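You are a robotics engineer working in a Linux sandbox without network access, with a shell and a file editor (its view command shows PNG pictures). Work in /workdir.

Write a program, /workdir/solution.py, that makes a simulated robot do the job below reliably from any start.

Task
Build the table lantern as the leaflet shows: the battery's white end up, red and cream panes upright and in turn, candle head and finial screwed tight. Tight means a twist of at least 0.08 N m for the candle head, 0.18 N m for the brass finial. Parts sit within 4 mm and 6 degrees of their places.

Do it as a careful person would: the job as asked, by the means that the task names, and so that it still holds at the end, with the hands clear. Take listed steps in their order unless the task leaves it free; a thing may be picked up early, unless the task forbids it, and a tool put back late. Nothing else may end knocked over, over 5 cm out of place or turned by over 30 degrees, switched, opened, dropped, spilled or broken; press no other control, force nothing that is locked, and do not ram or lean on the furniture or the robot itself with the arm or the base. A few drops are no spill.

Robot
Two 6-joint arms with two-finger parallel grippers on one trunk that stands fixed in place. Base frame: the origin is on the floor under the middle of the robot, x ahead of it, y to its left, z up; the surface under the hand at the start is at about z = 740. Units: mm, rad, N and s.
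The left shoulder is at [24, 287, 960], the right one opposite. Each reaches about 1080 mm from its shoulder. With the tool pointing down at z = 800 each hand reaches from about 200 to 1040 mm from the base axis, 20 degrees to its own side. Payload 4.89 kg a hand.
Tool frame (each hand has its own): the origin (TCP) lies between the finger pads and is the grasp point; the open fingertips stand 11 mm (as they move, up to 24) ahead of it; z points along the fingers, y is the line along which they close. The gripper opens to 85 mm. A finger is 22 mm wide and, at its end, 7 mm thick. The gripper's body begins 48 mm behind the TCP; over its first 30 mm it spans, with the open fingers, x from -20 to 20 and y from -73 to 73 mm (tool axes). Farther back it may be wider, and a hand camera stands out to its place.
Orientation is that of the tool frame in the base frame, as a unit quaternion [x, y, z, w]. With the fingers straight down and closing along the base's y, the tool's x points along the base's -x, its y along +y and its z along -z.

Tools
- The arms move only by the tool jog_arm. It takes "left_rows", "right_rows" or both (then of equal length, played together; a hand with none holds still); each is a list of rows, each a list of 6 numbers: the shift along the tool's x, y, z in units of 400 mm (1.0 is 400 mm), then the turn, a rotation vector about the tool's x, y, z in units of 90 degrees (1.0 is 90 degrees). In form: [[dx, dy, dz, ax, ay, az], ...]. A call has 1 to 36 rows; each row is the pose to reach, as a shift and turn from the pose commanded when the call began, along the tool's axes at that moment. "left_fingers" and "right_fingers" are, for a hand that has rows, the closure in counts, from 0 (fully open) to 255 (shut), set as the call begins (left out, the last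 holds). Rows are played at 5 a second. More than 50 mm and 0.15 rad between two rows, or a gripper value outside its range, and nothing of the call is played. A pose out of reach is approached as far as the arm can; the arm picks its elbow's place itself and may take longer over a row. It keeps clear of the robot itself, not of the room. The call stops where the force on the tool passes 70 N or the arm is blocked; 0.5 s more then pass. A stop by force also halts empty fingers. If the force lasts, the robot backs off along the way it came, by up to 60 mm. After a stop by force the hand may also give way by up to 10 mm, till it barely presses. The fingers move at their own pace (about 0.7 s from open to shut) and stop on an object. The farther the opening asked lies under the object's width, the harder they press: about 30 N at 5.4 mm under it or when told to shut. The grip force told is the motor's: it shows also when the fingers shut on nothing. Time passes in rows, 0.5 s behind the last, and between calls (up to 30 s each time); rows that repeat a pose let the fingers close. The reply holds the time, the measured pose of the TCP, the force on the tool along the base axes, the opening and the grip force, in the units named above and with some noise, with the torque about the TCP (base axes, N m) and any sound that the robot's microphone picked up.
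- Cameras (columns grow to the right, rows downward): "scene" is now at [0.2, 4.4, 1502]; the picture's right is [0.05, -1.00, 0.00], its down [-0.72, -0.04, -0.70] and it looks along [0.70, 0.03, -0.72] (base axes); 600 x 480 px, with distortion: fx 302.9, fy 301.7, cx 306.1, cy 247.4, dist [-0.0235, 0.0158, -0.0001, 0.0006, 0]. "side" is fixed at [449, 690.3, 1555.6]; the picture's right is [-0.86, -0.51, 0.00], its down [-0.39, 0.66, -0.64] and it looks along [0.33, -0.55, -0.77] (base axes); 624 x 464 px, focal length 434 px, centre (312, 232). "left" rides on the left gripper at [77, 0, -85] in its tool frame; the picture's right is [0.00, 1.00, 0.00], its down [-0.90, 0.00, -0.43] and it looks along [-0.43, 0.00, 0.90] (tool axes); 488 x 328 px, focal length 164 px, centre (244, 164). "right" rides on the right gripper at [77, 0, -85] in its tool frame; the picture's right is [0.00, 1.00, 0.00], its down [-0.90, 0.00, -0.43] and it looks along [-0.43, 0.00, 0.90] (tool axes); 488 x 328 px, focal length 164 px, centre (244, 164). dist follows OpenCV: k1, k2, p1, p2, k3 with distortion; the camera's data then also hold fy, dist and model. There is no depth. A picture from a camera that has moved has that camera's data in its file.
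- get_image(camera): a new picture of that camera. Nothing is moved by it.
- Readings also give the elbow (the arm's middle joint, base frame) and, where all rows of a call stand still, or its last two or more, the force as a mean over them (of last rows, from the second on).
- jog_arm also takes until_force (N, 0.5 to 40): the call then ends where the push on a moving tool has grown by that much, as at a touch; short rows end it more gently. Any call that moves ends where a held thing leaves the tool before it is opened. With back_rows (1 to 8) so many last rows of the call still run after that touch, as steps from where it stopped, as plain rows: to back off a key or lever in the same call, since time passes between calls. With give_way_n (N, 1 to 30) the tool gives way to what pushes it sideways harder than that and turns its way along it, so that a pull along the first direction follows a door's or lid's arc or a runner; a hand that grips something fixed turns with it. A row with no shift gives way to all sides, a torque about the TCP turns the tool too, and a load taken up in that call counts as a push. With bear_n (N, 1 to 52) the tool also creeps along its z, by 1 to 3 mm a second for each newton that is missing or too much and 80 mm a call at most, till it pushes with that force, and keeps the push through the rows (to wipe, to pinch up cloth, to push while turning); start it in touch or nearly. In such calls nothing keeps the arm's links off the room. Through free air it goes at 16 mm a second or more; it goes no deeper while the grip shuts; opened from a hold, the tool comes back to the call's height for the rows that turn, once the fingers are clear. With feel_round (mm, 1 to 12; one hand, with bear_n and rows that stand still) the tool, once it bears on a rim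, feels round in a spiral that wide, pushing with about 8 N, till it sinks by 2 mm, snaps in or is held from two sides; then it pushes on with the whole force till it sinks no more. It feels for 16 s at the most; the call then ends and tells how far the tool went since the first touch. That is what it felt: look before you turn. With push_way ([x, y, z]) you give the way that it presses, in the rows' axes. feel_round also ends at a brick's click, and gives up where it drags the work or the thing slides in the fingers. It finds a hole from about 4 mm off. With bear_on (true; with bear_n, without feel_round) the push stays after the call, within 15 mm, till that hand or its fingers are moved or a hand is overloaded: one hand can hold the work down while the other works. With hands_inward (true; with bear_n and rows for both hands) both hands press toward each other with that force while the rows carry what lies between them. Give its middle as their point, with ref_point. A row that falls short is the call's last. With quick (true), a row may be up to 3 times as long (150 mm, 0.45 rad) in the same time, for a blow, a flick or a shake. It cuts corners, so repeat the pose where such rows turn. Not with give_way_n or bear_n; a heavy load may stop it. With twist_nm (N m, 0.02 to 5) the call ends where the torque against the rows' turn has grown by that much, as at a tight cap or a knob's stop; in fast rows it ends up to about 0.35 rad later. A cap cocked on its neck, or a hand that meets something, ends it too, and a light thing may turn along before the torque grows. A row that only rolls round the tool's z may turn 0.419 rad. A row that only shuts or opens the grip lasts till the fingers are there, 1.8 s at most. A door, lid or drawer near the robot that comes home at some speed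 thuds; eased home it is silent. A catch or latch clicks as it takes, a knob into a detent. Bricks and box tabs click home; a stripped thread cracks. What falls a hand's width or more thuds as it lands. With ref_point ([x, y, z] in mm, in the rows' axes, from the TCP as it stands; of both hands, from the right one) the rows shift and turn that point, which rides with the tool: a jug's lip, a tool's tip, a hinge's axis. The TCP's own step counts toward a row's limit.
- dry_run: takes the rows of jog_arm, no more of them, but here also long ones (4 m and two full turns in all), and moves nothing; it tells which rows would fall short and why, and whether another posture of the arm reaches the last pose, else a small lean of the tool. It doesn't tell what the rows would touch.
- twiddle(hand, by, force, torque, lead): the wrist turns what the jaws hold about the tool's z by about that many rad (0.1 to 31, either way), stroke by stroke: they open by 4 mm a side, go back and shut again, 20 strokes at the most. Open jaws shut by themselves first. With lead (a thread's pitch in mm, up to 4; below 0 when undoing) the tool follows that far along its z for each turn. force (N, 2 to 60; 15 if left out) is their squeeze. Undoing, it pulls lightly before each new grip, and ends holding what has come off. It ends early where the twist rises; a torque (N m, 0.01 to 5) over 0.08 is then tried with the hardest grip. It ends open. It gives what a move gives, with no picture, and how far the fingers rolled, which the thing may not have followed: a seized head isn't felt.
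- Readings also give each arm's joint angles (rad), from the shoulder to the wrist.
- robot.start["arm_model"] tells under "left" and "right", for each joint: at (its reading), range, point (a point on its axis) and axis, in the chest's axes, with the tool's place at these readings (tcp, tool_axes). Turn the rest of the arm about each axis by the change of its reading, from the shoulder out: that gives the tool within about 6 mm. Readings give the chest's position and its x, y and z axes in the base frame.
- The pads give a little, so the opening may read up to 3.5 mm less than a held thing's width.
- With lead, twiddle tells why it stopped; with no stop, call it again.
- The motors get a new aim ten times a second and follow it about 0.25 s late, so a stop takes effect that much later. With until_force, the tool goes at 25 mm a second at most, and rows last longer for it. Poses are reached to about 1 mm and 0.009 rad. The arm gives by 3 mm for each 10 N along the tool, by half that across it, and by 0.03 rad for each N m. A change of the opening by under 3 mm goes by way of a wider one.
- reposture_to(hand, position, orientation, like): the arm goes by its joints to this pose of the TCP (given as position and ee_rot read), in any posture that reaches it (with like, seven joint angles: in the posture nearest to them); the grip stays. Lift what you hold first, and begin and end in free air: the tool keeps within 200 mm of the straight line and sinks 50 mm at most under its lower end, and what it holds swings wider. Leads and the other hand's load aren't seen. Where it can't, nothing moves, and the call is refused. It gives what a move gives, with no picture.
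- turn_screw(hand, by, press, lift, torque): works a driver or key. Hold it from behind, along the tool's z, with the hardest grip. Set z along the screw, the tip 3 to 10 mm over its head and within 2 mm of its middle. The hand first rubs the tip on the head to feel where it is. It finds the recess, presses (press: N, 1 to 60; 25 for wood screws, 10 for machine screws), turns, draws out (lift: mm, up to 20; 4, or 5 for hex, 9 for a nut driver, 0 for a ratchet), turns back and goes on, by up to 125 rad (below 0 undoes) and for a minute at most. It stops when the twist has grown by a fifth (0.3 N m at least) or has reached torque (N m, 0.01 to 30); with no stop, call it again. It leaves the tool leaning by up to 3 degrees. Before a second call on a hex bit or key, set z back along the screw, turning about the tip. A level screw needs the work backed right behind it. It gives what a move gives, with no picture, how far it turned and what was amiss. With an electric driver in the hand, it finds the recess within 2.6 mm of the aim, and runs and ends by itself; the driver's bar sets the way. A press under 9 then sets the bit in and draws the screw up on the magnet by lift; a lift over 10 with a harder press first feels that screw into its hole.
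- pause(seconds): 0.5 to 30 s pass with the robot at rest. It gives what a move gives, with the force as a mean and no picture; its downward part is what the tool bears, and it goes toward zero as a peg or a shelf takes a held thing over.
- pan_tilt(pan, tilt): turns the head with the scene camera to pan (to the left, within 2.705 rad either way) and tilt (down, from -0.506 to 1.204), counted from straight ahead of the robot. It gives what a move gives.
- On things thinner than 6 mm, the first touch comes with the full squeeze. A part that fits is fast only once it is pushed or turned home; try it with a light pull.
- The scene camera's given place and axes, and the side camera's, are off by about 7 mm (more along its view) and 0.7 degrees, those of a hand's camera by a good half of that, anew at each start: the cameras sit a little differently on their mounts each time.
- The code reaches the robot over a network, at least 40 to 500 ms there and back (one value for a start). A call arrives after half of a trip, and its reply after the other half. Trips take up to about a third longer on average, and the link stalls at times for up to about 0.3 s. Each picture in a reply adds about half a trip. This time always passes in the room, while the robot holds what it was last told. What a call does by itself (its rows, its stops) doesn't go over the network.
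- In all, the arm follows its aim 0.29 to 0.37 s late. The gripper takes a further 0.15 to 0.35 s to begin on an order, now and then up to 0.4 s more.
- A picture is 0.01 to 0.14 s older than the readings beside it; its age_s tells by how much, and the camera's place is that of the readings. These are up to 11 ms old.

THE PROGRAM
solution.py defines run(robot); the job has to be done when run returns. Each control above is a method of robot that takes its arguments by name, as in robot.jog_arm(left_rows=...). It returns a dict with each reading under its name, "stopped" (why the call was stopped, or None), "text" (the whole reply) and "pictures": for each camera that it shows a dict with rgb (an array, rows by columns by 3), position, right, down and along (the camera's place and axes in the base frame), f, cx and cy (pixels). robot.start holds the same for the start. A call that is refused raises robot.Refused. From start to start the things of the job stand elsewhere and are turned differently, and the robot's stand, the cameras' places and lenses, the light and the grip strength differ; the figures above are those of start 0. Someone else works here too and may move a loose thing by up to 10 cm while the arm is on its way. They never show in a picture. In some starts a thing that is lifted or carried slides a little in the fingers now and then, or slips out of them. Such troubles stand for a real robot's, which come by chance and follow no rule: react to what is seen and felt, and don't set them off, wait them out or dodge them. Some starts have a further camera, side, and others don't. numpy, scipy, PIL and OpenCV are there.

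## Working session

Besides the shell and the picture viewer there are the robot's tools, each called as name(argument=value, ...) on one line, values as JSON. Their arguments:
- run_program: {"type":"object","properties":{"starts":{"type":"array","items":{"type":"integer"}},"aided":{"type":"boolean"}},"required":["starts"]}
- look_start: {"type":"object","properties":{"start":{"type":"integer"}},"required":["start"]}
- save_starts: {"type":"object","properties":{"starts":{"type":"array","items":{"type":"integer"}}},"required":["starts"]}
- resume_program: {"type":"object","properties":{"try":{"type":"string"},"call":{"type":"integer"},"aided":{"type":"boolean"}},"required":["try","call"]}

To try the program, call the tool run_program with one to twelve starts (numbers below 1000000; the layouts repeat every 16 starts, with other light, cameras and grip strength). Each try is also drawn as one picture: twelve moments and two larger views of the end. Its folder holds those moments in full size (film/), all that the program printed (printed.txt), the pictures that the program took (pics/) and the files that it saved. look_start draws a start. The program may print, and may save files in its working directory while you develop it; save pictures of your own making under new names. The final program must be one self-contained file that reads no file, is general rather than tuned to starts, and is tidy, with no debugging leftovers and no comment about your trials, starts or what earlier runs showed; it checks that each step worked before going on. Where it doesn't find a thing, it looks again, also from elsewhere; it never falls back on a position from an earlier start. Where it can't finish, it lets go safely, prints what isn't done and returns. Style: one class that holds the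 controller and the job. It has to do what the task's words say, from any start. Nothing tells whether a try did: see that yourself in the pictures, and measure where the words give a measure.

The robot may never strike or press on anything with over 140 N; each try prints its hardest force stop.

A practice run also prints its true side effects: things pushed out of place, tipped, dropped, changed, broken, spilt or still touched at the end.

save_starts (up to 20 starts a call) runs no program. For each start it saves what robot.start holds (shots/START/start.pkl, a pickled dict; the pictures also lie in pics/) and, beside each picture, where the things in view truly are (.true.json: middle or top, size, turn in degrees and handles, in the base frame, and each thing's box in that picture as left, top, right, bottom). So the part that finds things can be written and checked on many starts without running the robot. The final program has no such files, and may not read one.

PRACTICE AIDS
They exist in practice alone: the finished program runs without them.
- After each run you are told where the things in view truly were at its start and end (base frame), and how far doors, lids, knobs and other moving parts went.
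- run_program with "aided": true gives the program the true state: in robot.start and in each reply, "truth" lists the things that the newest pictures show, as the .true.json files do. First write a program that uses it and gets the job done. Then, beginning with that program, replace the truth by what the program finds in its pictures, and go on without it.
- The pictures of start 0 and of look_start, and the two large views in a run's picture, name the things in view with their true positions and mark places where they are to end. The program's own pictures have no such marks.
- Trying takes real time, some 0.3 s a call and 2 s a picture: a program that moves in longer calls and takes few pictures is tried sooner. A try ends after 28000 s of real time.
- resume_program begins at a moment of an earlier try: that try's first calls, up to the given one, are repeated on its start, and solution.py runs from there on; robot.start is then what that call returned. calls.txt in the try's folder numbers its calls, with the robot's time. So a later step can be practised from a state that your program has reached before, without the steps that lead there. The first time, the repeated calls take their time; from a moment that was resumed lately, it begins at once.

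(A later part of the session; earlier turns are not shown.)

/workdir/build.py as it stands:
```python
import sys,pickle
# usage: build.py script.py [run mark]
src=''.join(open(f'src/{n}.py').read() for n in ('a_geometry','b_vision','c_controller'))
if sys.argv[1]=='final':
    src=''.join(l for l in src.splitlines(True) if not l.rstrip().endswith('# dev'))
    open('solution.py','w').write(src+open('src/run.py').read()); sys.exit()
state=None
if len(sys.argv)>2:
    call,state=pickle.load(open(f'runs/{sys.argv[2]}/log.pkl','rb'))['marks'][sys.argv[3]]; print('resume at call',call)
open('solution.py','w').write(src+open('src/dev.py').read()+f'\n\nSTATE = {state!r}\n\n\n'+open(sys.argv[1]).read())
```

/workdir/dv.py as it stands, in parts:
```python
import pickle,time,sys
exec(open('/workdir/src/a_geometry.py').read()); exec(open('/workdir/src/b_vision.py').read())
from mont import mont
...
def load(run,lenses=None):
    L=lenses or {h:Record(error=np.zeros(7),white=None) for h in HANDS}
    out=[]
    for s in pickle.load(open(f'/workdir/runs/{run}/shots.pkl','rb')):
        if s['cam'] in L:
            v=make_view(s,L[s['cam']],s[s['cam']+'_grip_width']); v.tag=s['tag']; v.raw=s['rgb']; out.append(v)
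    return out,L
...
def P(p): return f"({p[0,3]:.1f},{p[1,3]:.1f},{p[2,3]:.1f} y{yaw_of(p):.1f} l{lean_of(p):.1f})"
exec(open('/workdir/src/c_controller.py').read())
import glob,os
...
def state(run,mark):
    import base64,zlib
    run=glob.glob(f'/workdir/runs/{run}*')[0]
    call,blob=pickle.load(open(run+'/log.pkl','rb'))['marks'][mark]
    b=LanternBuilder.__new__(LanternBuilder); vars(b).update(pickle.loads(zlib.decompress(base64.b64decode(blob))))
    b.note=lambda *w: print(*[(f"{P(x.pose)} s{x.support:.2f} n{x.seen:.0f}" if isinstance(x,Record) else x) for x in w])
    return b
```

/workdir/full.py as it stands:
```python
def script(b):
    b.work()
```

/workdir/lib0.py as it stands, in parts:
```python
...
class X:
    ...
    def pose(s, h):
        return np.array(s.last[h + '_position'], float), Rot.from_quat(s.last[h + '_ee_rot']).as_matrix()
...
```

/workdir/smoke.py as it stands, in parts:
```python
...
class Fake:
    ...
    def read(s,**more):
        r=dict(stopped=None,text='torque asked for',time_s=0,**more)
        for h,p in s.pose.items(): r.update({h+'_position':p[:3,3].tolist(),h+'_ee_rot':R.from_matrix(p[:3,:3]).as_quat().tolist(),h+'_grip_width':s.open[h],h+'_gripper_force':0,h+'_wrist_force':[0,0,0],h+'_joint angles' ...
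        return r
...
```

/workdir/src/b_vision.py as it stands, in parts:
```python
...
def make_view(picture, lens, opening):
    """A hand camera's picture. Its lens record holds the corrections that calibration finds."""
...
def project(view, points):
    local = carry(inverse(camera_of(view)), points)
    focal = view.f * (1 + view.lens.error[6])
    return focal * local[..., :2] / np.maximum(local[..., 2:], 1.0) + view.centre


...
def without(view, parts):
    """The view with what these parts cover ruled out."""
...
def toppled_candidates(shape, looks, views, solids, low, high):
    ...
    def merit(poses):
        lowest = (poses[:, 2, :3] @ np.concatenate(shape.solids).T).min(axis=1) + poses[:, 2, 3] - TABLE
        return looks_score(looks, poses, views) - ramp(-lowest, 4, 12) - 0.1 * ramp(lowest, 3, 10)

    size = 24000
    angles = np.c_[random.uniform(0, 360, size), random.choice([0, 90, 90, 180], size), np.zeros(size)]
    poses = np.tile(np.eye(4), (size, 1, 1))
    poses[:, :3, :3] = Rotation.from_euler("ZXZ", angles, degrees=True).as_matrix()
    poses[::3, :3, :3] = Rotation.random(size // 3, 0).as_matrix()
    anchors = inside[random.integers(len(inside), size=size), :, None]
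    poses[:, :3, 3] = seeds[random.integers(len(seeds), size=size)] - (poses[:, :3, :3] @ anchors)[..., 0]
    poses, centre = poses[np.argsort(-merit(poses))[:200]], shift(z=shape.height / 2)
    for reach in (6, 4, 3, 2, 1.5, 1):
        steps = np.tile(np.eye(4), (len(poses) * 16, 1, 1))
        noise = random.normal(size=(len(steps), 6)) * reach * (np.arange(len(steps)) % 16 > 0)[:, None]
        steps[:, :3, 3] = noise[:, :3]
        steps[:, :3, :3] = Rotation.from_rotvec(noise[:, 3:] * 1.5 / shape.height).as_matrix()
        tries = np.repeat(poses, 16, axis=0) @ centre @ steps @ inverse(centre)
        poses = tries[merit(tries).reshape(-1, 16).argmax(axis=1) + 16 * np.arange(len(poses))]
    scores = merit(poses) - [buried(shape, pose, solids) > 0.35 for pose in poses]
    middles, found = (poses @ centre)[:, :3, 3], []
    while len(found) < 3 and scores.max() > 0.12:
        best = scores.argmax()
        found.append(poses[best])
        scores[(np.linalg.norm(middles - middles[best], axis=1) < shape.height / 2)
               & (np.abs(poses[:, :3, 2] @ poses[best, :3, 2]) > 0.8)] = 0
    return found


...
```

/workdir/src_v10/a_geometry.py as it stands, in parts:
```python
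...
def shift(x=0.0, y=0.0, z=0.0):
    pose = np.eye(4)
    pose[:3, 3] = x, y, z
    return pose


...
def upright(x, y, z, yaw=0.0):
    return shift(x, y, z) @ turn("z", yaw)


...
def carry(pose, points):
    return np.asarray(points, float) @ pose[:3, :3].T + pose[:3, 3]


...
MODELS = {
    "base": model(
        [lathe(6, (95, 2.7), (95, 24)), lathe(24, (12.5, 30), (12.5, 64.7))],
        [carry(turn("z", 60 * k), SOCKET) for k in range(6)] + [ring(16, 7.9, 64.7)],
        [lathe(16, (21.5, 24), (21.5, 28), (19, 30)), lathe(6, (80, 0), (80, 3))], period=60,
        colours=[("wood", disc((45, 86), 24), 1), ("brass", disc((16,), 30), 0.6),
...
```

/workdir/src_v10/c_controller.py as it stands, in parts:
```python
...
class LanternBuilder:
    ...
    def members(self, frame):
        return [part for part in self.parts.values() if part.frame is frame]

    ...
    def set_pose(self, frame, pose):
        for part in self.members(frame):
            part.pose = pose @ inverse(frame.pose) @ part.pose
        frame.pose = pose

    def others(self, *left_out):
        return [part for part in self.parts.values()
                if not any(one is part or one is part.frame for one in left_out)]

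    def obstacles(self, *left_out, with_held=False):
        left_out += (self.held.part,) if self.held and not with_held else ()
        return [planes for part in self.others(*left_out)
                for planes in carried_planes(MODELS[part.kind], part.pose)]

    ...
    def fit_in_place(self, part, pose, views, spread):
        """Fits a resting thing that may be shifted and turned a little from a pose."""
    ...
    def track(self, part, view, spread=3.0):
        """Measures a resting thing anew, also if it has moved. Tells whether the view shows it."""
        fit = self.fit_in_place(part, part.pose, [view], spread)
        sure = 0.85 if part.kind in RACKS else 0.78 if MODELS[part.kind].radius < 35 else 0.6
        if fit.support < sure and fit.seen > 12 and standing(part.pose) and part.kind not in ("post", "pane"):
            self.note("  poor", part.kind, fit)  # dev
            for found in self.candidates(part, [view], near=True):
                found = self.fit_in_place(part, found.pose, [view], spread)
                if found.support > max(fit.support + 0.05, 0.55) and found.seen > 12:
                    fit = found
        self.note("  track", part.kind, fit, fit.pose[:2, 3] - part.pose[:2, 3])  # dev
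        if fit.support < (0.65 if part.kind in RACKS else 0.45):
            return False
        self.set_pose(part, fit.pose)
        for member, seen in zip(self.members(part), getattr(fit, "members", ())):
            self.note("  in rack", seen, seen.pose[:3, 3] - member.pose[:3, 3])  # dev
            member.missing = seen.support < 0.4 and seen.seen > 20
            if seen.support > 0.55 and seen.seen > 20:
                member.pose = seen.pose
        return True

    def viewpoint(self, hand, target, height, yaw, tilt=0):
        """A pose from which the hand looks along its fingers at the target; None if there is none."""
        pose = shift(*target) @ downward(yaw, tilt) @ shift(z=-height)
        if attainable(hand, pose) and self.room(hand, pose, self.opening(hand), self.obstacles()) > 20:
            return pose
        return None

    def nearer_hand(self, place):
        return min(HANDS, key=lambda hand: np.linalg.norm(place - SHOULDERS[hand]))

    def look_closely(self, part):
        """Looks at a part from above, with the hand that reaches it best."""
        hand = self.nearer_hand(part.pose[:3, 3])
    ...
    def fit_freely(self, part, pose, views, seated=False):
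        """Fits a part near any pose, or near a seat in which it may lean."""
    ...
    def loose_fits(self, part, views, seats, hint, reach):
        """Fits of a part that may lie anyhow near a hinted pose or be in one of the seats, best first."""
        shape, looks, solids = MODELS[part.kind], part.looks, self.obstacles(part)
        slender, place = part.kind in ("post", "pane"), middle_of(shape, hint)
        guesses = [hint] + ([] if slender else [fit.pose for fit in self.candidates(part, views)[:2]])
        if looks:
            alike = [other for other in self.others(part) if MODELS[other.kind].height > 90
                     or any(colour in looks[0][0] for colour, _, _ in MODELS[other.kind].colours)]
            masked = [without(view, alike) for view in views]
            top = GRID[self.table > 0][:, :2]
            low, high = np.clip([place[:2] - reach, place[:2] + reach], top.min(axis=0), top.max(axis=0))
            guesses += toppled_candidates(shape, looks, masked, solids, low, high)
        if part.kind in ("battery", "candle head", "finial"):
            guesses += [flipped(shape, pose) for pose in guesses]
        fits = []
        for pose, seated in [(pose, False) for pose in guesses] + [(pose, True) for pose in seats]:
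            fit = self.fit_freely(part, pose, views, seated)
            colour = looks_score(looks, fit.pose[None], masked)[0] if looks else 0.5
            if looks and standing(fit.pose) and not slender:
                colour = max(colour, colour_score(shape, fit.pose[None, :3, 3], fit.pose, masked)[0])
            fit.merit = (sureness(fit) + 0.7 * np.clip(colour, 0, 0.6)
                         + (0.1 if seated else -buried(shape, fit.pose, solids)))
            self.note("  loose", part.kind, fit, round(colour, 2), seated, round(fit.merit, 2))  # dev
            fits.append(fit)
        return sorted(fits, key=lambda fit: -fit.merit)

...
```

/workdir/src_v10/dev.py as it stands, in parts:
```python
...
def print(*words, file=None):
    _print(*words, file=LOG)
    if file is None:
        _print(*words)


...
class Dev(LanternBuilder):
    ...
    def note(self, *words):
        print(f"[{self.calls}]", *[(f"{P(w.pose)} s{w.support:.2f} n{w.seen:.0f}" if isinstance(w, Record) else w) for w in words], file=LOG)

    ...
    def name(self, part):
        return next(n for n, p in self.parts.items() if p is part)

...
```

View /workdir/v/a.png

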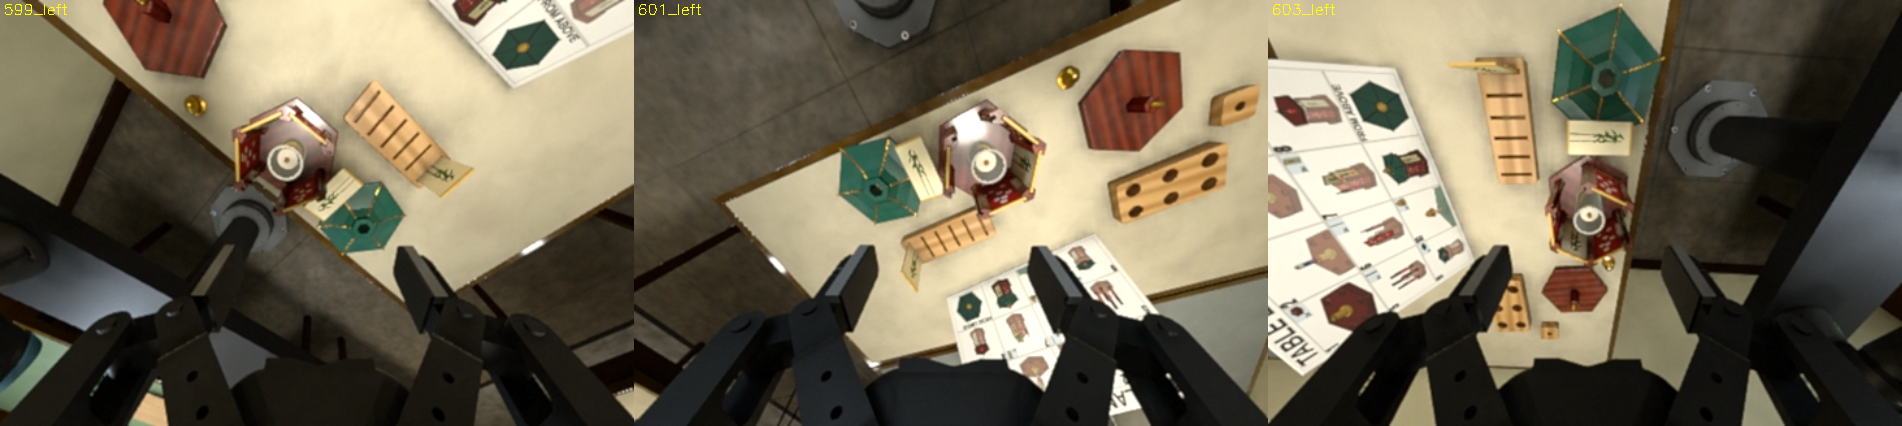

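View /workdir/v/b.png

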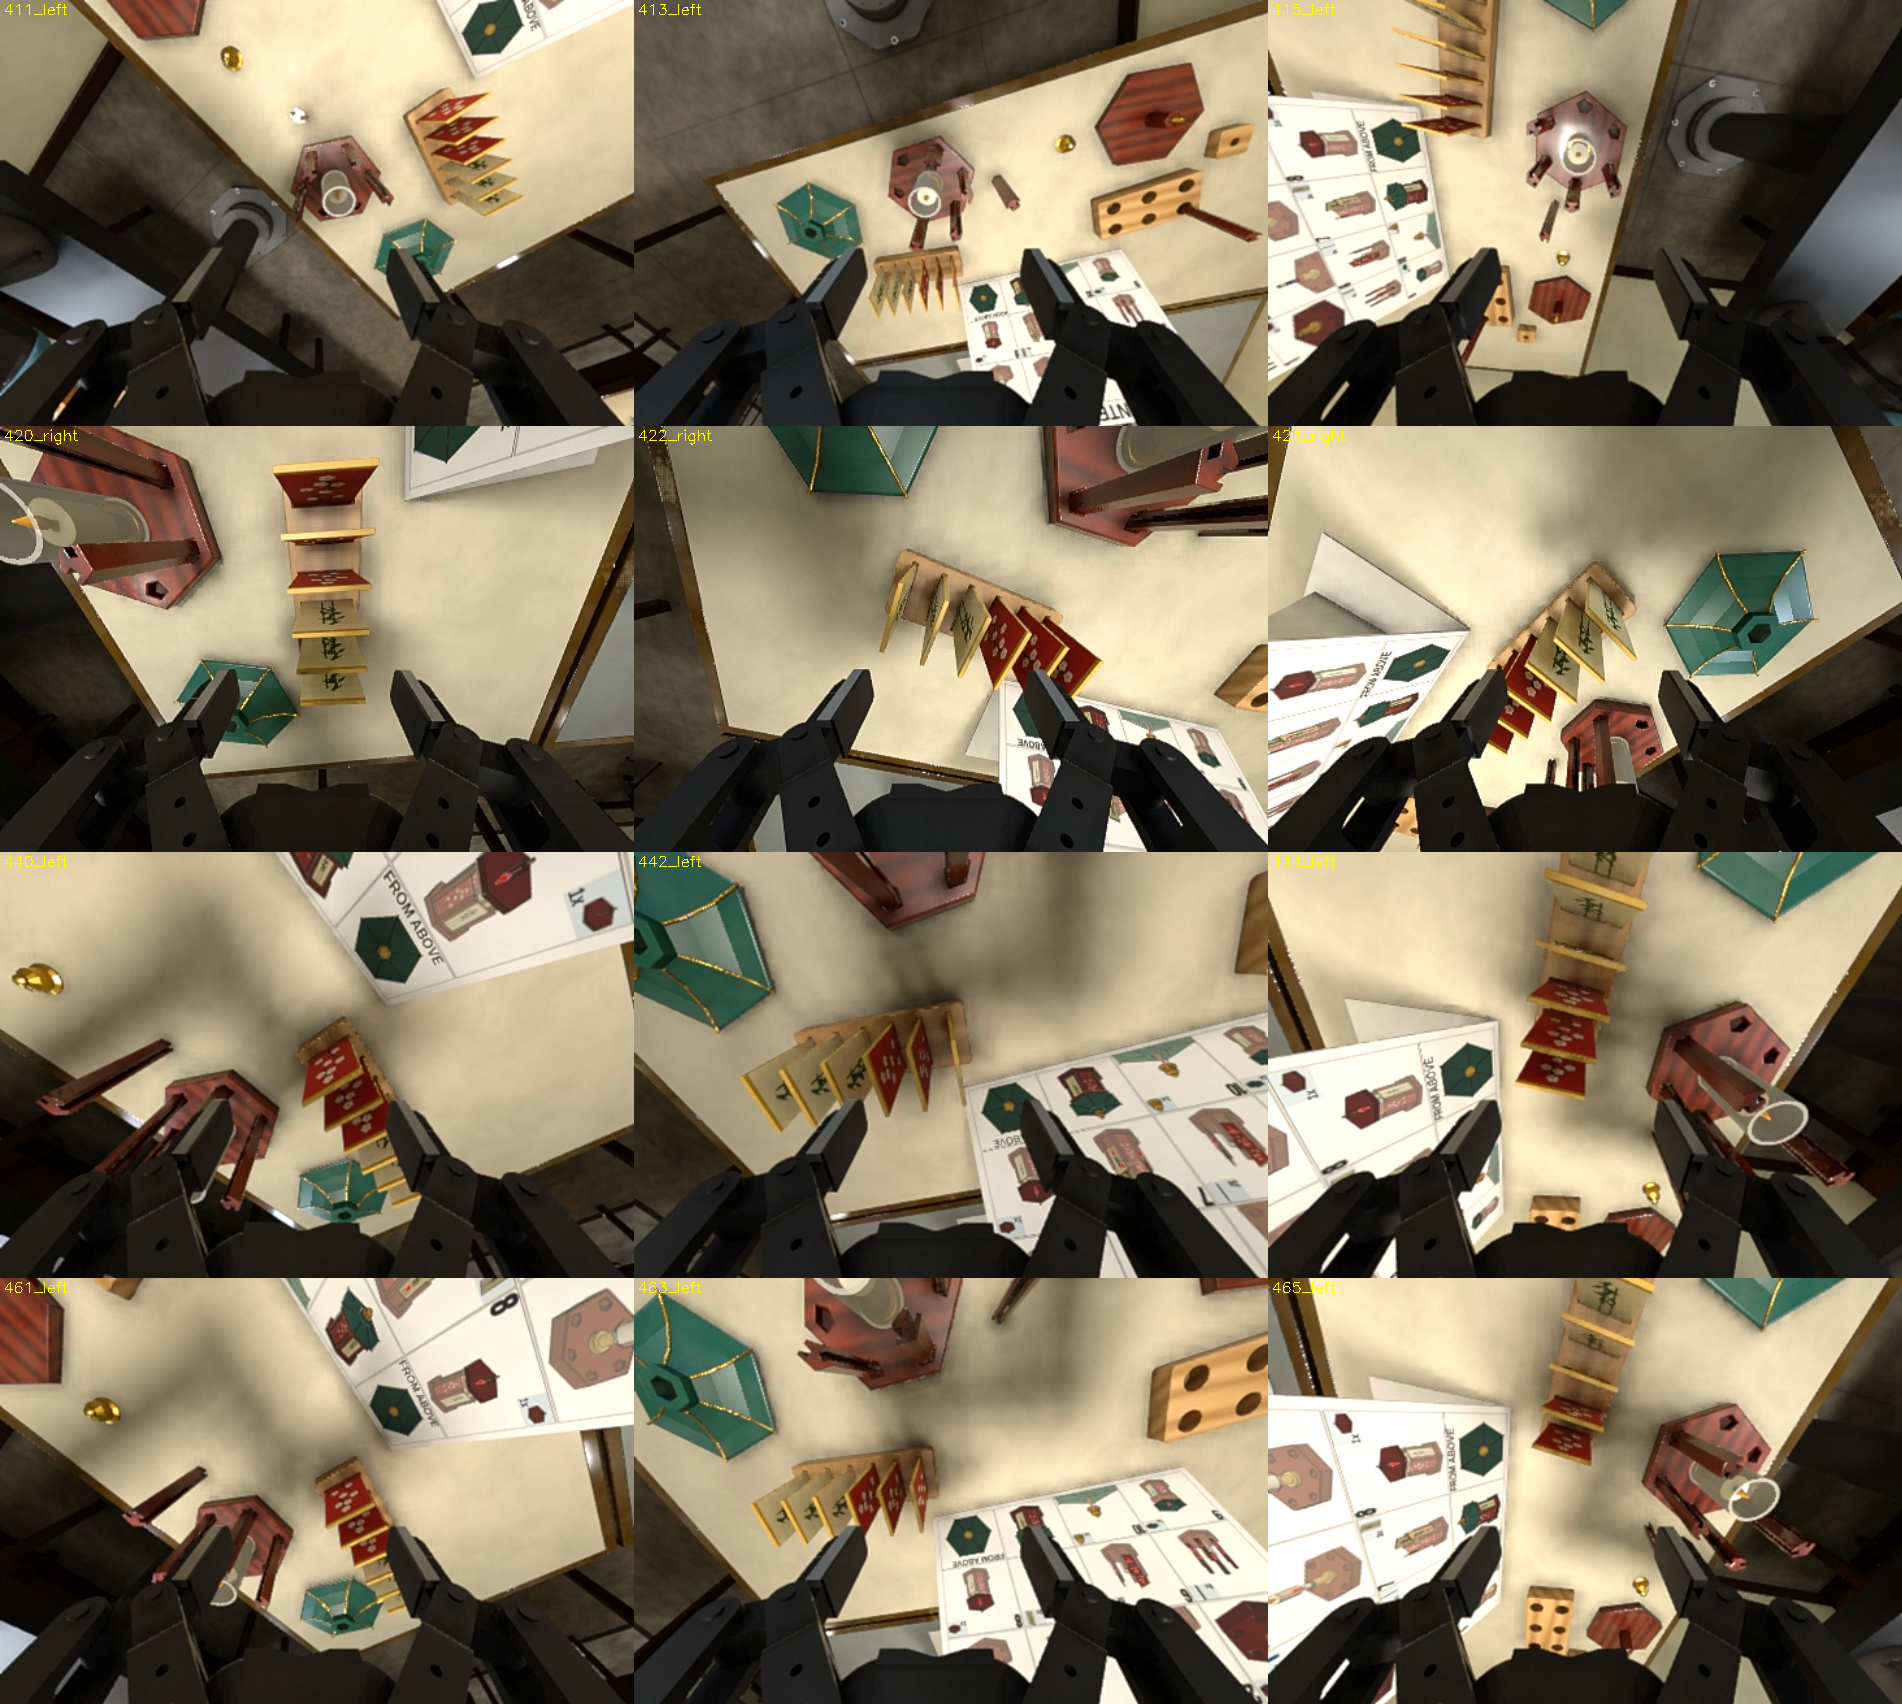

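```bash
cd /workdir && python3 build.py full.py && cat s11.py && cat runs/036_start116/pics/411_left.json
```

```text
class Dropper(Dev):
    doomed = low = False

    def skim(self, place):
        name = self.name(self.held.part)
        self.doomed = name in self.victims and self.prepared
        self.low = True
        before = self.aim[self.held.hand][:3, 3]
        try:
            Dev.skim(self, place)
            self.note("skimmed", name, self.aim[self.held.hand][:3, 3] - before)
        finally:
            self.low = False

    def feel(self, hand, goal, force, step):
        if not (self.doomed and self.low):
            return Dev.feel(self, hand, goal, force, step)
        self.victims.discard(self.name(self.held.part))
        self.doomed = False
        poses = straight_way(hand, self.aim[hand], goal, step)
        cut = int(self.rng.integers(0, len(poses) - 1))
        held, self.held = self.held, None
        self.play(hand, poses[:cut], until_force=force)
        self.note("DROP", self.name(held.part), cut, len(poses), P(self.tool(hand) @ held.pose), P(self.parts["base"].pose))
        self.play(hand, (poses[cut:] + poses[-1:] * 4)[:4], until_force=force, **{hand + "_fingers": int(255 * (1 - (held.width + 7) / 85.5))})
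        self.set_pose(held.part, self.tool(hand) @ held.pose)
        raise RuntimeError(f"the {held.part.kind} was dropped on purpose")


def run(robot):
    b = Dropper(robot)
    b.rng = np.random.default_rng(int(abs(robot.start["left_position"][0] * 10 + robot.start["right_position"][1] * 100)) + 5)
    b.victims = {"chimney", "battery", "candle head", "crown", "roof", "finial"}
    try:
        b.work()
        print('DONE', b.calls, 'cpu', round(time.process_time()))
    except Exception:
        print(traceback.format_exc(), file=LOG); print('FAILED', b.calls, traceback.format_exc().strip().split('\n')[-1])
    b.dump()
{"position": [713.6, 203.1, 1188.1], "right": [0.7557, -0.6549, 0.0022], "down": [-0.5927, -0.6826, 0.4276], "along": [-0.2786, -0.3244, -0.904], "f": 164.5, "cx": 244.0, "cy": 164.0, "age_s": 0.03}
```

run_program(starts=[111,116])

```text
start 111: the program ran to its end; ended at 1501 s after 624 calls; force stops 0; side effects: none; picture: runs/037_start111/film.png
truly, at the start (base frame, mm): lantern base middle [771.0, 184.0, 772.0], turned -177.0 degrees; lantern post middle [815.0, 508.0, 817.0], turned -175.0 degrees; red lantern pane middle [794.0, 58.0, 808.0], turned 4.0 degrees; lantern post middle [821.0, 438.0, 817.0], turned -175.0 degrees; cream lantern pane middle [801.0, -47.0, 808.0], turned 4.0 degrees; lantern post middle [826.0, 369.0, 817.0], turned -175.0 degrees; red lantern pane middle [796.0, 23.0, 808.0], turned 4.0 degrees; lantern post middle [869.0, 512.0, 817.0], turned -175.0 degrees; cream lantern pane middle [804.0, -82.0, 808.0], turned 4.0 degrees; lantern post middle [875.0, 443.0, 817.0], turned -175.0 degrees; red lantern pane middle [799.0, -12.0, 808.0], turned 4.0 degrees; lantern post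 middle [880.0, 373.0, 817.0], turned -175.0 degrees; cream lantern pane middle [806.0, -117.0, 808.0], turned 4.0 degrees; blue battery middle [634.0, 534.0, 764.0], turned -97.0 degrees; frosted chimney middle [618.0, 67.0, 790.0], turned -68.0 degrees; lantern crown middle [665.0, 382.0, 779.0], turned -174.0 degrees
truly, at the end (base frame, mm): lantern base middle [646.0, 101.0, 772.0], turned 148.0 degrees; lantern post middle [649.0, 171.0, 821.0], turned 88.0 degrees; red lantern pane middle [709.0, 98.0, 828.0], turned -93.0 degrees; lantern post middle [709.0, 133.0, 821.0], turned 26.0 degrees; cream lantern pane middle [680.0, 153.0, 828.0], turned -33.0 degrees; lantern post middle [706.0, 63.0, 821.0], turned -33.0 degrees; red lantern pane middle [617.0, 156.0, 828.0], turned 27.0 degrees; lantern post middle [643.0, 31.0, 821.0], turned -92.0 degrees; cream lantern pane middle [584.0, 103.0, 828.0], turned 87.0 degrees; lantern post middle [584.0, 68.0, 821.0], turned -153.0 degrees; red lantern pane middle [613.0, 48.0, 828.0], turned -32.0 degrees; lantern post middle [587.0, 138.0, 821.0], turned 147.0 degrees; cream lantern pane middle [675.0, 46.0, 828.0], turned 27.0 degrees; blue battery middle [646.0, 101.0, 797.0], turned -158.0 degrees; frosted chimney middle [646.0, 101.0, 816.0], turned -56.0 degrees; lantern crown middle [646.0, 101.0, 921.0], turned 147.0 degrees
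The lantern is built.
DONE 624 cpu 68

start 116: the program ran to its end; ended at 2006 s after 788 calls; force stops 0; side effects: none; picture: runs/037_start116/film.png
truly, at the start (base frame, mm): lantern base middle [807.0, 262.0, 772.0], turned -90.0 degrees; lantern post middle [798.0, 574.0, 817.0], turned -175.0 degrees; red lantern pane middle [869.0, 67.0, 808.0], turned -5.0 degrees; lantern post middle [805.0, 505.0, 817.0], turned -175.0 degrees; cream lantern pane middle [859.0, -37.0, 808.0], turned -5.0 degrees; lantern post middle [811.0, 435.0, 817.0], turned -175.0 degrees; red lantern pane middle [866.0, 32.0, 808.0], turned -5.0 degrees; lantern post middle [852.0, 579.0, 817.0], turned -175.0 degrees; cream lantern pane middle [856.0, -72.0, 808.0], turned -5.0 degrees; lantern post middle [858.0, 510.0, 817.0], turned -175.0 degrees; red lantern pane middle [862.0, -2.0, 808.0], turned -5.0 degrees; lantern post middle [865.0, 440.0, 817.0], turned -175.0 degrees; cream lantern pane middle [852.0, -107.0, 808.0], turned -5.0 degrees; blue battery middle [913.0, 692.0, 764.0], turned 148.0 degrees; frosted chimney middle [591.0, 203.0, 790.0], turned 166.0 degrees; lantern crown middle [651.0, 502.0, 779.0], turned -96.0 degrees
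truly, at the end (base frame, mm): lantern base middle [655.0, 76.0, 772.0], turned -89.0 degrees; lantern post middle [654.0, 147.0, 821.0], turned 91.0 degrees; red lantern pane middle [718.0, 78.0, 828.0], turned -89.0 degrees; lantern post middle [715.0, 113.0, 821.0], turned 31.0 degrees; cream lantern pane middle [686.0, 131.0, 828.0], turned -29.0 degrees; lantern post middle [717.0, 42.0, 821.0], turned -29.0 degrees; red lantern pane middle [623.0, 129.0, 828.0], turned 32.0 degrees; lantern post middle [657.0, 6.0, 821.0], turned -89.0 degrees; cream lantern pane middle [593.0, 75.0, 828.0], turned 91.0 degrees; lantern post middle [596.0, 40.0, 821.0], turned -149.0 degrees; red lantern pane middle [626.0, 21.0, 828.0], turned -29.0 degrees; lantern post middle [594.0, 110.0, 821.0], turned 151.0 degrees; cream lantern pane middle [688.0, 23.0, 828.0], turned 31.0 degrees; blue battery middle [656.0, 76.0, 797.0], turned 105.0 degrees; frosted chimney middle [655.0, 76.0, 816.0], turned 152.0 degrees; lantern crown middle [656.0, 76.0, 921.0], turned -148.0 degrees
the pane slipped out of the fingers; looking again
the pane slipped out of the fingers; looking again
the pane slipped out of the fingers; looking again
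The lantern is built.
DONE 788 cpu 90
```

```bash
cd /workdir && sed -n 70,100p dv.py; cat > t43.py <<'E'
from dv import *
import json
def picview(b,run,name,opening=85):
    j=json.load(open(f'runs/{run}/pics/{name}.json')); j['rgb']=cv2.imread(f'runs/{run}/pics/{name}.png')[:,:,::-1]
    v=make_view(j,b.lenses[name.split('_')[1]],opening); v.raw=j['rgb']; v.tag=name; return v
if __name__=='__main__':
    b=state('037_start116','post 3')
    base=b.parts['base']; print(P(base.pose))
    V=lambda *n:[picview(b,'036_start116',x) for x in n]
    views=V('411_left','413_left','415_left')
    for n in ('base','roof','pane rack','finial'): b.track(b.parts[n],views[1],5)
    p=b.parts['post 4']; p.origin=Record(frame=p.frame,pose=p.pose); p.frame=None
    hint=upright(690,215,900,0); p.pose=shift(690,215)
    for vs,reach in ((views,320),(V('427_right','429_right','432_left','435_left','437_left'),2000),(V('449_right','451_right','454_left','456_left','458_left'),2000)):
        print(); fits=b.loose_fits(p,vs,[],hint,reach)
        print('truth',end=' '); f=b.fit_freely(p,upright(690,210,740,-158),vs); b.note(f)
E
export OMP_NUM_THREADS=1 OPENBLAS_NUM_THREADS=1; time python3 t43.py; grep -n -B1 -A3 -E "^36[0-9] " runs/036_start116/calls.txt | head -40; cat runs/036_start116/pics/404_left.json
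```

```text
    b.note=lambda *w: print(*[(f"{P(x.pose)} s{x.support:.2f} n{x.seen:.0f}" if isinstance(x,Record) else x) for x in w])
    return b
(656.4,75.9,740.0 y-28.5 l0.0)
  track base (655.9,74.4,740.0 y-28.7 l0.0) s0.87 n256 [-0.57 -1.43]
  track roof (685.6,-206.2,740.0 y-16.2 l0.0) s0.96 n70 [-1.42  0.05]
  poor pane rack (861.0,-22.3,740.0 y-5.3 l0.0) s0.80 n308
  candidate pane rack 0.53 (861.2,-22.2,740.0 y-5.1 l0.0) s0.79 n298
  track pane rack (861.0,-22.3,740.0 y-5.3 l0.0) s0.80 n308 [5.36 4.01]
  in rack (869.1,64.8,746.0 y-5.4 l3.8) s0.89 n45 [0.06 0.04 0.  ]
  in rack (865.7,29.9,746.0 y-5.5 l3.7) s0.78 n45 [-0.07 -0.    0.  ]
  in rack (862.6,-4.9,746.0 y-5.4 l3.7) s0.71 n46 [-0.03  0.02  0.  ]
  in rack (859.0,-39.8,746.0 y-5.4 l3.2) s0.72 n46 [-0.37 -0.03  0.  ]
  in rack (856.0,-74.6,746.0 y-5.3 l3.3) s0.73 n44 [-0.2   0.02  0.  ]
  in rack (852.4,-109.5,746.0 y-5.2 l3.0) s0.81 n44 [-0.6   0.02  0.  ]
  track finial (657.9,353.5,740.0 y-0.0 l0.0) s0.83 n44 [ 0.52 -0.25]

  loose post (674.1,203.0,740.0 y157.3 l0.0) s0.38 n116 -0.02 False 0.32
  loose post (666.0,580.1,749.9 y141.3 l90.0) s0.47 n55 0.03 False 0.17
  loose post (638.9,407.6,755.6 y-129.0 l87.1) s0.47 n88 0.1 False 0.26
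  loose post (607.7,542.0,817.0 y92.7 l118.0) s0.52 n122 0.11 False 0.48
truth (691.8,209.5,740.0 y-155.4 l0.0) s0.83 n104

  loose post (691.0,209.4,740.0 y-159.7 l0.0) s0.81 n260 0.25 False 0.93
  loose post (691.0,209.1,740.0 y-157.3 l0.0) s0.81 n262 0.24 False 0.92
  loose post (656.9,587.1,749.9 y143.8 l90.0) s0.54 n169 0.13 False 0.41
  loose post (697.3,219.1,867.1 y164.5 l72.4) s0.50 n334 0.12 False 0.56
truth (690.9,209.1,740.0 y-157.3 l0.0) s0.82 n262

  loose post (690.6,211.8,740.0 y-106.3 l0.0) s0.58 n289 0.18 False 0.67
  loose post (689.6,107.8,747.9 y87.7 l90.0) s0.29 n266 0.01 False 0.11
  loose post (655.5,588.8,749.9 y143.4 l90.0) s0.51 n179 0.07 False 0.34
  loose post (691.2,209.4,882.2 y24.5 l180.0) s0.82 n294 0.19 False 0.9
truth (691.2,209.5,740.0 y-155.5 l0.0) s0.81 n295
359-359 889.5 s jog_arm
360:360 891.6 s jog_arm
361:361 893.4 s jog_arm
362:362 897.9 s jog_arm
363:363 900.2 s jog_arm
364:364 900.6 s get_image
365:365 905.9 s jog_arm
366:366 906.2 s get_image
367:367 911.6 s jog_arm
368:368 912.0 s get_image
369:369 926.1 s jog_arm
370-370 931.2 s jog_arm
371-371 933.0 s jog_arm
372-372 933.4 s get_image
{"position": [851.2, 585.9, 993.1], "right": [0.9949, 0.1011, 0.0076], "down": [0.088, -0.8979, 0.4315], "along": [0.0505, -0.4286, -0.9021], "f": 164.5, "cx": 244.0, "cy": 164.0, "age_s": 0.016}
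real	0m43.811s
user	0m41.980s
sys	0m0.686s
```

```bash
cd /workdir && sed -i "s/for n in ('base','roof','pane rack','finial')/for n in ('base','roof')/" t43.py && sed -i "s/for vs,reach in ((views,320),/for vs,reach in ((views,320),(V('420_right','422_right','424_right'),320),(V('440_left','442_left','444_left'),320),/" t43.py && export OMP_NUM_THREADS=1 OPENBLAS_NUM_THREADS=1; time python3 t43.py; for n in 420_right 422_right 424_right 440_left 442_left 444_left 461_left 463_left 465_left; do cut -c1-45 runs/036_start116/pics/$n.json; echo; done
```

```text
(656.4,75.9,740.0 y-28.5 l0.0)
  track base (655.9,74.4,740.0 y-28.7 l0.0) s0.87 n256 [-0.57 -1.43]
  track roof (685.6,-206.2,740.0 y-16.2 l0.0) s0.96 n70 [-1.42  0.05]

  loose post (674.1,203.0,740.0 y157.3 l0.0) s0.38 n116 -0.02 False 0.32
  loose post (889.8,-13.4,882.7 y49.9 l178.9) s0.38 n141 0.05 False 0.28
  loose post (865.1,-79.6,749.9 y-107.6 l90.0) s0.72 n13 0.01 False -0.35
  loose post (934.2,-29.9,749.9 y-14.3 l90.0) s0.13 n62 0.01 False -0.31
truth (691.8,209.5,740.0 y-155.4 l0.0) s0.83 n104

  loose post (690.6,215.2,740.0 y0.0 l0.0) s0.91 n10 -0.0 False 0.3
  loose post (879.5,2.3,883.5 y-52.9 l177.5) s0.61 n92 0.09 False 0.43
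  loose post (783.8,-86.3,765.6 y-98.5 l81.0) s0.36 n172 0.05 False 0.33
  loose post (829.0,-19.7,832.7 y-76.2 l120.7) s0.37 n171 0.01 False 0.33
truth (690.3,211.8,740.0 y-103.9 l0.0) s1.00 n30

  loose post (690.2,217.4,740.0 y16.2 l0.0) s0.67 n116 0.08 False 0.63
  loose post (874.1,-6.5,877.8 y-67.6 l167.6) s0.57 n81 0.09 False 0.37
  loose post (847.2,-21.6,740.0 y145.7 l0.0) s0.37 n74 -0.04 False 0.14
  loose post (882.8,-0.5,834.6 y61.9 l128.0) s0.48 n104 0.11 False 0.38
truth (690.8,210.3,740.0 y-156.7 l0.0) s0.83 n115

  loose post (691.0,209.4,740.0 y-159.7 l0.0) s0.81 n260 0.25 False 0.93
  loose post (881.4,34.5,882.2 y-96.0 l180.0) s0.52 n112 -0.02 False 0.29
  loose post (861.6,105.3,892.2 y-104.6 l144.6) s0.57 n192 0.16 False 0.63
  loose post (875.0,79.0,815.8 y114.7 l116.2) s0.61 n79 0.06 False 0.53
truth (690.9,209.1,740.0 y-157.3 l0.0) s0.82 n262

  loose post (690.6,211.8,740.0 y-106.3 l0.0) s0.58 n289 0.18 False 0.67
  loose post (881.2,78.1,879.0 y-28.5 l168.6) s0.65 n151 0.19 False 0.57
  loose post (835.2,156.8,916.3 y114.9 l121.2) s0.56 n241 0.15 False 0.63
  loose post (890.4,60.3,740.0 y152.7 l0.0) s0.59 n178 0.12 False 0.46
truth (691.2,209.5,740.0 y-155.5 l0.0) s0.81 n295
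{"position": [860.1, 38.8, 1021.8], "right": 

{"position": [781.1, -77.9, 1024.4], "right":

{"position": [920.4, -145.6, 1023.9], "right"

{"position": [922.5, 154.8, 1026.3], "right":

{"position": [784.2, 82.6, 1025.6], "right": 

{"position": [861.1, -33.4, 1026.5], "right":

{"position": [916.8, 198.6, 1073.5], "right":

{"position": [754.8, 129.1, 1074.9], "right":

{"position": [865.4, 5.2, 1075.2], "right": [

real	0m55.711s
user	0m53.400s
sys	0m1.014s
```

```bash
cd /workdir && python3 - <<'E'
p='src/b_vision.py'
s=open(p).read()
old='''    poses, centre = poses[np.argsort(-merit(poses))[:200]], shift(z=shape.height / 2)
'''
new='''    poses, centre = poses[np.argsort(-merit(poses))[:4000]], shift(z=shape.height / 2)
    patches = (poses @ centre)[:, :2, 3] // 80 @ (1, 100)
    poses = poses[[(patches[:k] == patch).sum() < 40 for k, patch in enumerate(patches)]][:320]
'''
assert old in s; s=s.replace(old,new)
old="    while len(found) < 3 and scores.max() > 0.12:\n"
new="    while len(found) < 4 and scores.max() > 0.12:\n"
assert old in s; s=s.replace(old,new)
old='''        scores[(np.linalg.norm(middles - middles[best], axis=1) < shape.height / 2)
               & (np.abs(poses[:, :3, 2] @ poses[best, :3, 2]) > 0.8)] = 0
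'''
new='''        gaps = np.linalg.norm(middles - middles[best], axis=1)
        scores[(gaps < shape.height / 2) & (np.abs(poses[:, :3, 2] @ poses[best, :3, 2]) > 0.8)] = 0
        scores[gaps < 130] *= 0.8
'''
assert old in s; s=s.replace(old,new)
open(p,'w').write(s)

p='src/c_controller.py'
s=open(p).read()
old='''            return False
        self.set_pose(part, fit.pose)
        for member, seen in zip(self.members(part), getattr(fit, "members", ())):
            self.note("  in rack", seen, seen.pose[:3, 3] - member.pose[:3, 3])  # dev
            member.missing = seen.support < 0.4 and seen.seen > 20
            if seen.support > 0.55 and seen.seen > 20:
                member.pose = seen.pose
        return True
'''
new='''            return False
        self.adopt(part, fit)
        return True

    def adopt(self, part, fit):
        self.set_pose(part, fit.pose)
        for member, seen in zip(self.members(part), getattr(fit, "members", ())):
            self.note("  in rack", seen, seen.pose[:3, 3] - member.pose[:3, 3])  # dev
            member.missing = seen.support < 0.4 and seen.seen > 20
            if seen.support > 0.55 and seen.seen > 20:
                member.pose = seen.pose

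    def remeasure(self, parts, views):
        """Corrects the poses of the large ones among the parts, where the views show them well."""
        for part in parts:
            if not part.frame and MODELS[part.kind].radius > 50:
                fit = self.fit_in_place(part, part.pose, views, 4)
                self.note("  remeasured", part.kind, fit, fit.pose[:2, 3] - part.pose[:2, 3])  # dev
                if fit.support > 0.7 and fit.seen > 100:
                    self.adopt(part, fit)
'''
assert old in s; s=s.replace(old,new)
old='''        shape, looks, solids = MODELS[part.kind], part.looks, self.obstacles(part)
        slender,'''
new='''        self.remeasure(self.others(part), views)
        shape, looks, solids = MODELS[part.kind], part.looks, self.obstacles(part)
        slender,'''
assert old in s; s=s.replace(old,new)
open(p,'w').write(s)
E
cat > t43.py <<'E'
from dv import *
import json
def picview(b,run,name,opening=85):
    j=json.load(open(f'runs/{run}/pics/{name}.json')); j['rgb']=cv2.imread(f'runs/{run}/pics/{name}.png')[:,:,::-1]
    v=make_view(j,b.lenses[name.split('_')[1]],opening); v.raw=j['rgb']; v.tag=name; return v
def quiet(b):
    n=b.note; b.note=lambda *w: None if 'in rack' in w[0] else n(*w)
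if __name__=='__main__':
  for names,reach in ((('411_left','413_left','415_left'),320),(('440_left','442_left','444_left'),320),(('427_right','429_right','432_left','435_left','437_left'),2000),(('449_right','451_right','454_left','456_left','458_left'),2000)):
    b=state('037_start116','post 3'); quiet(b)
    if sys.argv[1]=='no': b.remeasure=lambda *a: None
    vs=[picview(b,'036_start116',x) for x in names]
    p=b.parts['post 4']; p.origin=Record(frame=p.frame,pose=p.pose); p.frame=None
    hint=upright(640,115,915,0); p.pose=shift(640,115)
    print(); t=time.time(); fits=b.loose_fits(p,vs,[],hint,reach); print(time.time()-t)
E
export OMP_NUM_THREADS=1 OPENBLAS_NUM_THREADS=1; python3 t43.py no > /tmp/a.txt & python3 t43.py yes; wait; echo ======; cat /tmp/a.txt
```

```text
  remeasured base (656.3,74.3,740.0 y-28.6 l0.0) s0.87 n775 [-0.14 -1.57]
  remeasured leaflet (960.0,264.3,740.0 y1.0 l0.0) s0.95 n63 [4.09 4.33]
  remeasured post rack (834.7,507.6,740.0 y5.4 l0.0) s0.94 n157 [1.06 0.44]
  remeasured pane rack (861.3,-22.6,740.0 y-5.4 l0.0) s0.84 n1277 [5.63 3.72]
  remeasured crown (651.6,501.8,740.0 y-36.4 l0.0) s0.95 n196 [4.3  3.87]
  remeasured roof (686.0,-205.8,740.0 y-16.2 l0.0) s0.98 n140 [-1.08  0.49]
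  loose post (639.4,126.1,740.0 y-42.5 l0.0) s0.32 n77 0.02 False 0.2
6.123615503311157

  remeasured base (656.1,74.8,740.0 y-28.5 l0.0) s0.88 n428 [-0.36 -1.06]
  remeasured leaflet (958.5,265.6,740.0 y0.5 l0.0) s0.78 n83 [2.65 5.6 ]
  remeasured post rack (833.6,509.2,740.0 y5.3 l0.0) s1.00 n16 [-0.09  2.01]
  remeasured pane rack (861.0,-21.9,740.0 y-5.6 l0.0) s0.91 n1343 [5.4  4.44]
  remeasured crown (647.3,498.0,740.0 y-36.9 l0.0) s0.00 n0 [0. 0.]
  remeasured roof (685.5,-205.2,740.0 y-15.8 l0.0) s0.78 n162 [-1.57  1.12]
  loose post (638.7,112.8,740.0 y-1.1 l0.0) s0.45 n14 0.0 False 0.11
3.3478546142578125

  remeasured base (656.1,74.2,740.0 y-28.7 l0.0) s0.83 n1383 [-0.29 -1.67]
  remeasured leaflet (960.8,264.1,740.0 y1.3 l0.0) s0.84 n106 [4.93 4.1 ]
  remeasured post rack (834.4,507.2,740.0 y5.4 l0.0) s0.90 n446 [0.74 0.01]
  remeasured pane rack (861.0,-23.1,740.0 y-5.4 l0.0) s0.78 n1414 [5.33 3.26]
  remeasured crown (651.3,501.6,740.0 y-36.5 l0.0) s0.96 n369 [3.92 3.6 ]
  remeasured roof (685.9,-205.8,740.0 y-16.3 l0.0) s0.97 n336 [-1.16  0.51]
  loose post (643.1,122.9,740.0 y-150.7 l0.0) s0.50 n182 0.04 False 0.4
  loose post (690.9,209.1,740.0 y-157.2 l0.0) s0.82 n262 0.24 False 0.93
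  loose post (632.7,88.9,892.1 y57.4 l97.4) s0.49 n438 0.24 False 0.64
14.45047116279602

  remeasured base (656.0,74.4,740.0 y-28.6 l0.0) s0.86 n1037 [-0.39 -1.45]
  remeasured leaflet (959.1,264.7,740.0 y0.8 l0.0) s0.86 n142 [3.23 4.71]
  remeasured post rack (834.3,507.5,740.0 y5.4 l0.0) s0.90 n421 [0.61 0.34]
  remeasured pane rack (861.0,-23.0,740.0 y-5.4 l0.0) s0.77 n1943 [5.34 3.31]
  remeasured crown (651.8,501.8,740.0 y-36.0 l0.0) s0.92 n235 [4.41 3.85]
  remeasured roof (685.8,-205.3,740.0 y-16.4 l0.0) s0.91 n398 [-1.29  0.97]
  loose post (652.0,122.1,740.0 y0.9 l0.0) s0.60 n81 0.03 False 0.43
  loose post (684.9,191.6,882.2 y-179.1 l180.0) s0.47 n298 -0.09 False 0.44
  loose post (691.2,209.5,740.0 y-155.5 l0.0) s0.81 n295 0.19 False 0.89
12.585004329681396
======

  loose post (639.4,126.1,740.0 y-42.5 l0.0) s0.34 n78 0.02 False 0.21
  loose post (949.2,24.0,749.9 y-97.1 l90.0) s0.53 n174 0.09 False 0.54
  loose post (894.2,-15.4,883.6 y28.8 l178.1) s0.35 n146 0.05 False 0.29
  loose post (930.6,-35.9,854.9 y-44.8 l124.5) s0.41 n192 -0.02 False 0.37
  loose post (1057.7,124.3,757.2 y-86.4 l86.8) s0.39 n60 0.03 False 0.32
8.67652678489685

  loose post (639.8,114.6,740.0 y-0.7 l0.0) s0.17 n13 0.0 False -0.01
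  loose post (876.1,-3.5,882.2 y98.7 l180.0) s0.56 n106 0.09 False 0.38
  loose post (894.7,-26.5,859.4 y-30.2 l141.0) s0.50 n127 -0.04 False 0.4
4.055063724517822

  loose post (641.3,122.6,740.0 y-146.2 l0.0) s0.40 n183 0.04 False 0.32
  loose post (884.5,67.4,882.2 y104.9 l180.0) s0.59 n219 0.04 False 0.42
  loose post (828.4,146.4,889.4 y42.8 l116.6) s0.61 n168 -0.01 False 0.55
  loose post (898.0,48.6,740.0 y-85.5 l0.0) s0.48 n162 0.04 False 0.37
  loose post (690.9,209.1,740.0 y-157.3 l0.0) s0.82 n262 0.24 False 0.93
13.740767002105713

  loose post (652.7,118.4,740.0 y4.0 l0.0) s0.53 n67 0.03 False 0.35
  loose post (881.4,77.8,878.7 y-26.2 l174.4) s0.66 n156 0.13 False 0.54
  loose post (840.3,154.9,913.3 y-66.8 l120.4) s0.55 n337 0.31 False 0.73
  loose post (769.8,505.3,747.4 y-36.3 l90.1) s0.53 n180 0.08 False 0.37
  loose post (697.5,180.9,882.2 y76.1 l180.0) s0.43 n303 -0.02 False 0.4
12.65447187423706
```

```bash
cd /workdir && cat > t44.py <<'E'
from t43 import *
b=state('037_start116','post 3'); quiet(b)
p=b.parts['post 4']; p.frame=None
ims=[]
T=upright(691,209.4,740,-157)
for n in ('411_left','413_left','415_left','440_left','429_right','432_left','435_left','437_left'):
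    v=picview(b,'036_start116',n)
    alike = [o for o in b.others(p) if MODELS[o.kind].height > 90 or any(c in p.looks[0][0] for c, _, _ in MODELS[o.kind].colours)]
    m=without(v,alike).maps; px=project(v,carry(T,(0,0,70)))
    c=lambda im: cv2.resize(cv2.getRectSubPix(im,(90,90),(float(px[0]),float(px[1]))),(230,230),interpolation=cv2.INTER_NEAREST)
    ims.append(np.vstack([c(np.ascontiguousarray(v.raw[:,:,::-1])),c((np.dstack([m['open']*.4,m['table']*.5,m['wood']])*255).astype(np.uint8))]))
cv2.imwrite('v/a.png',np.hstack(ims))
E
export OMP_NUM_THREADS=1 OPENBLAS_NUM_THREADS=1; python3 t44.py
```

```text
(no output)
```

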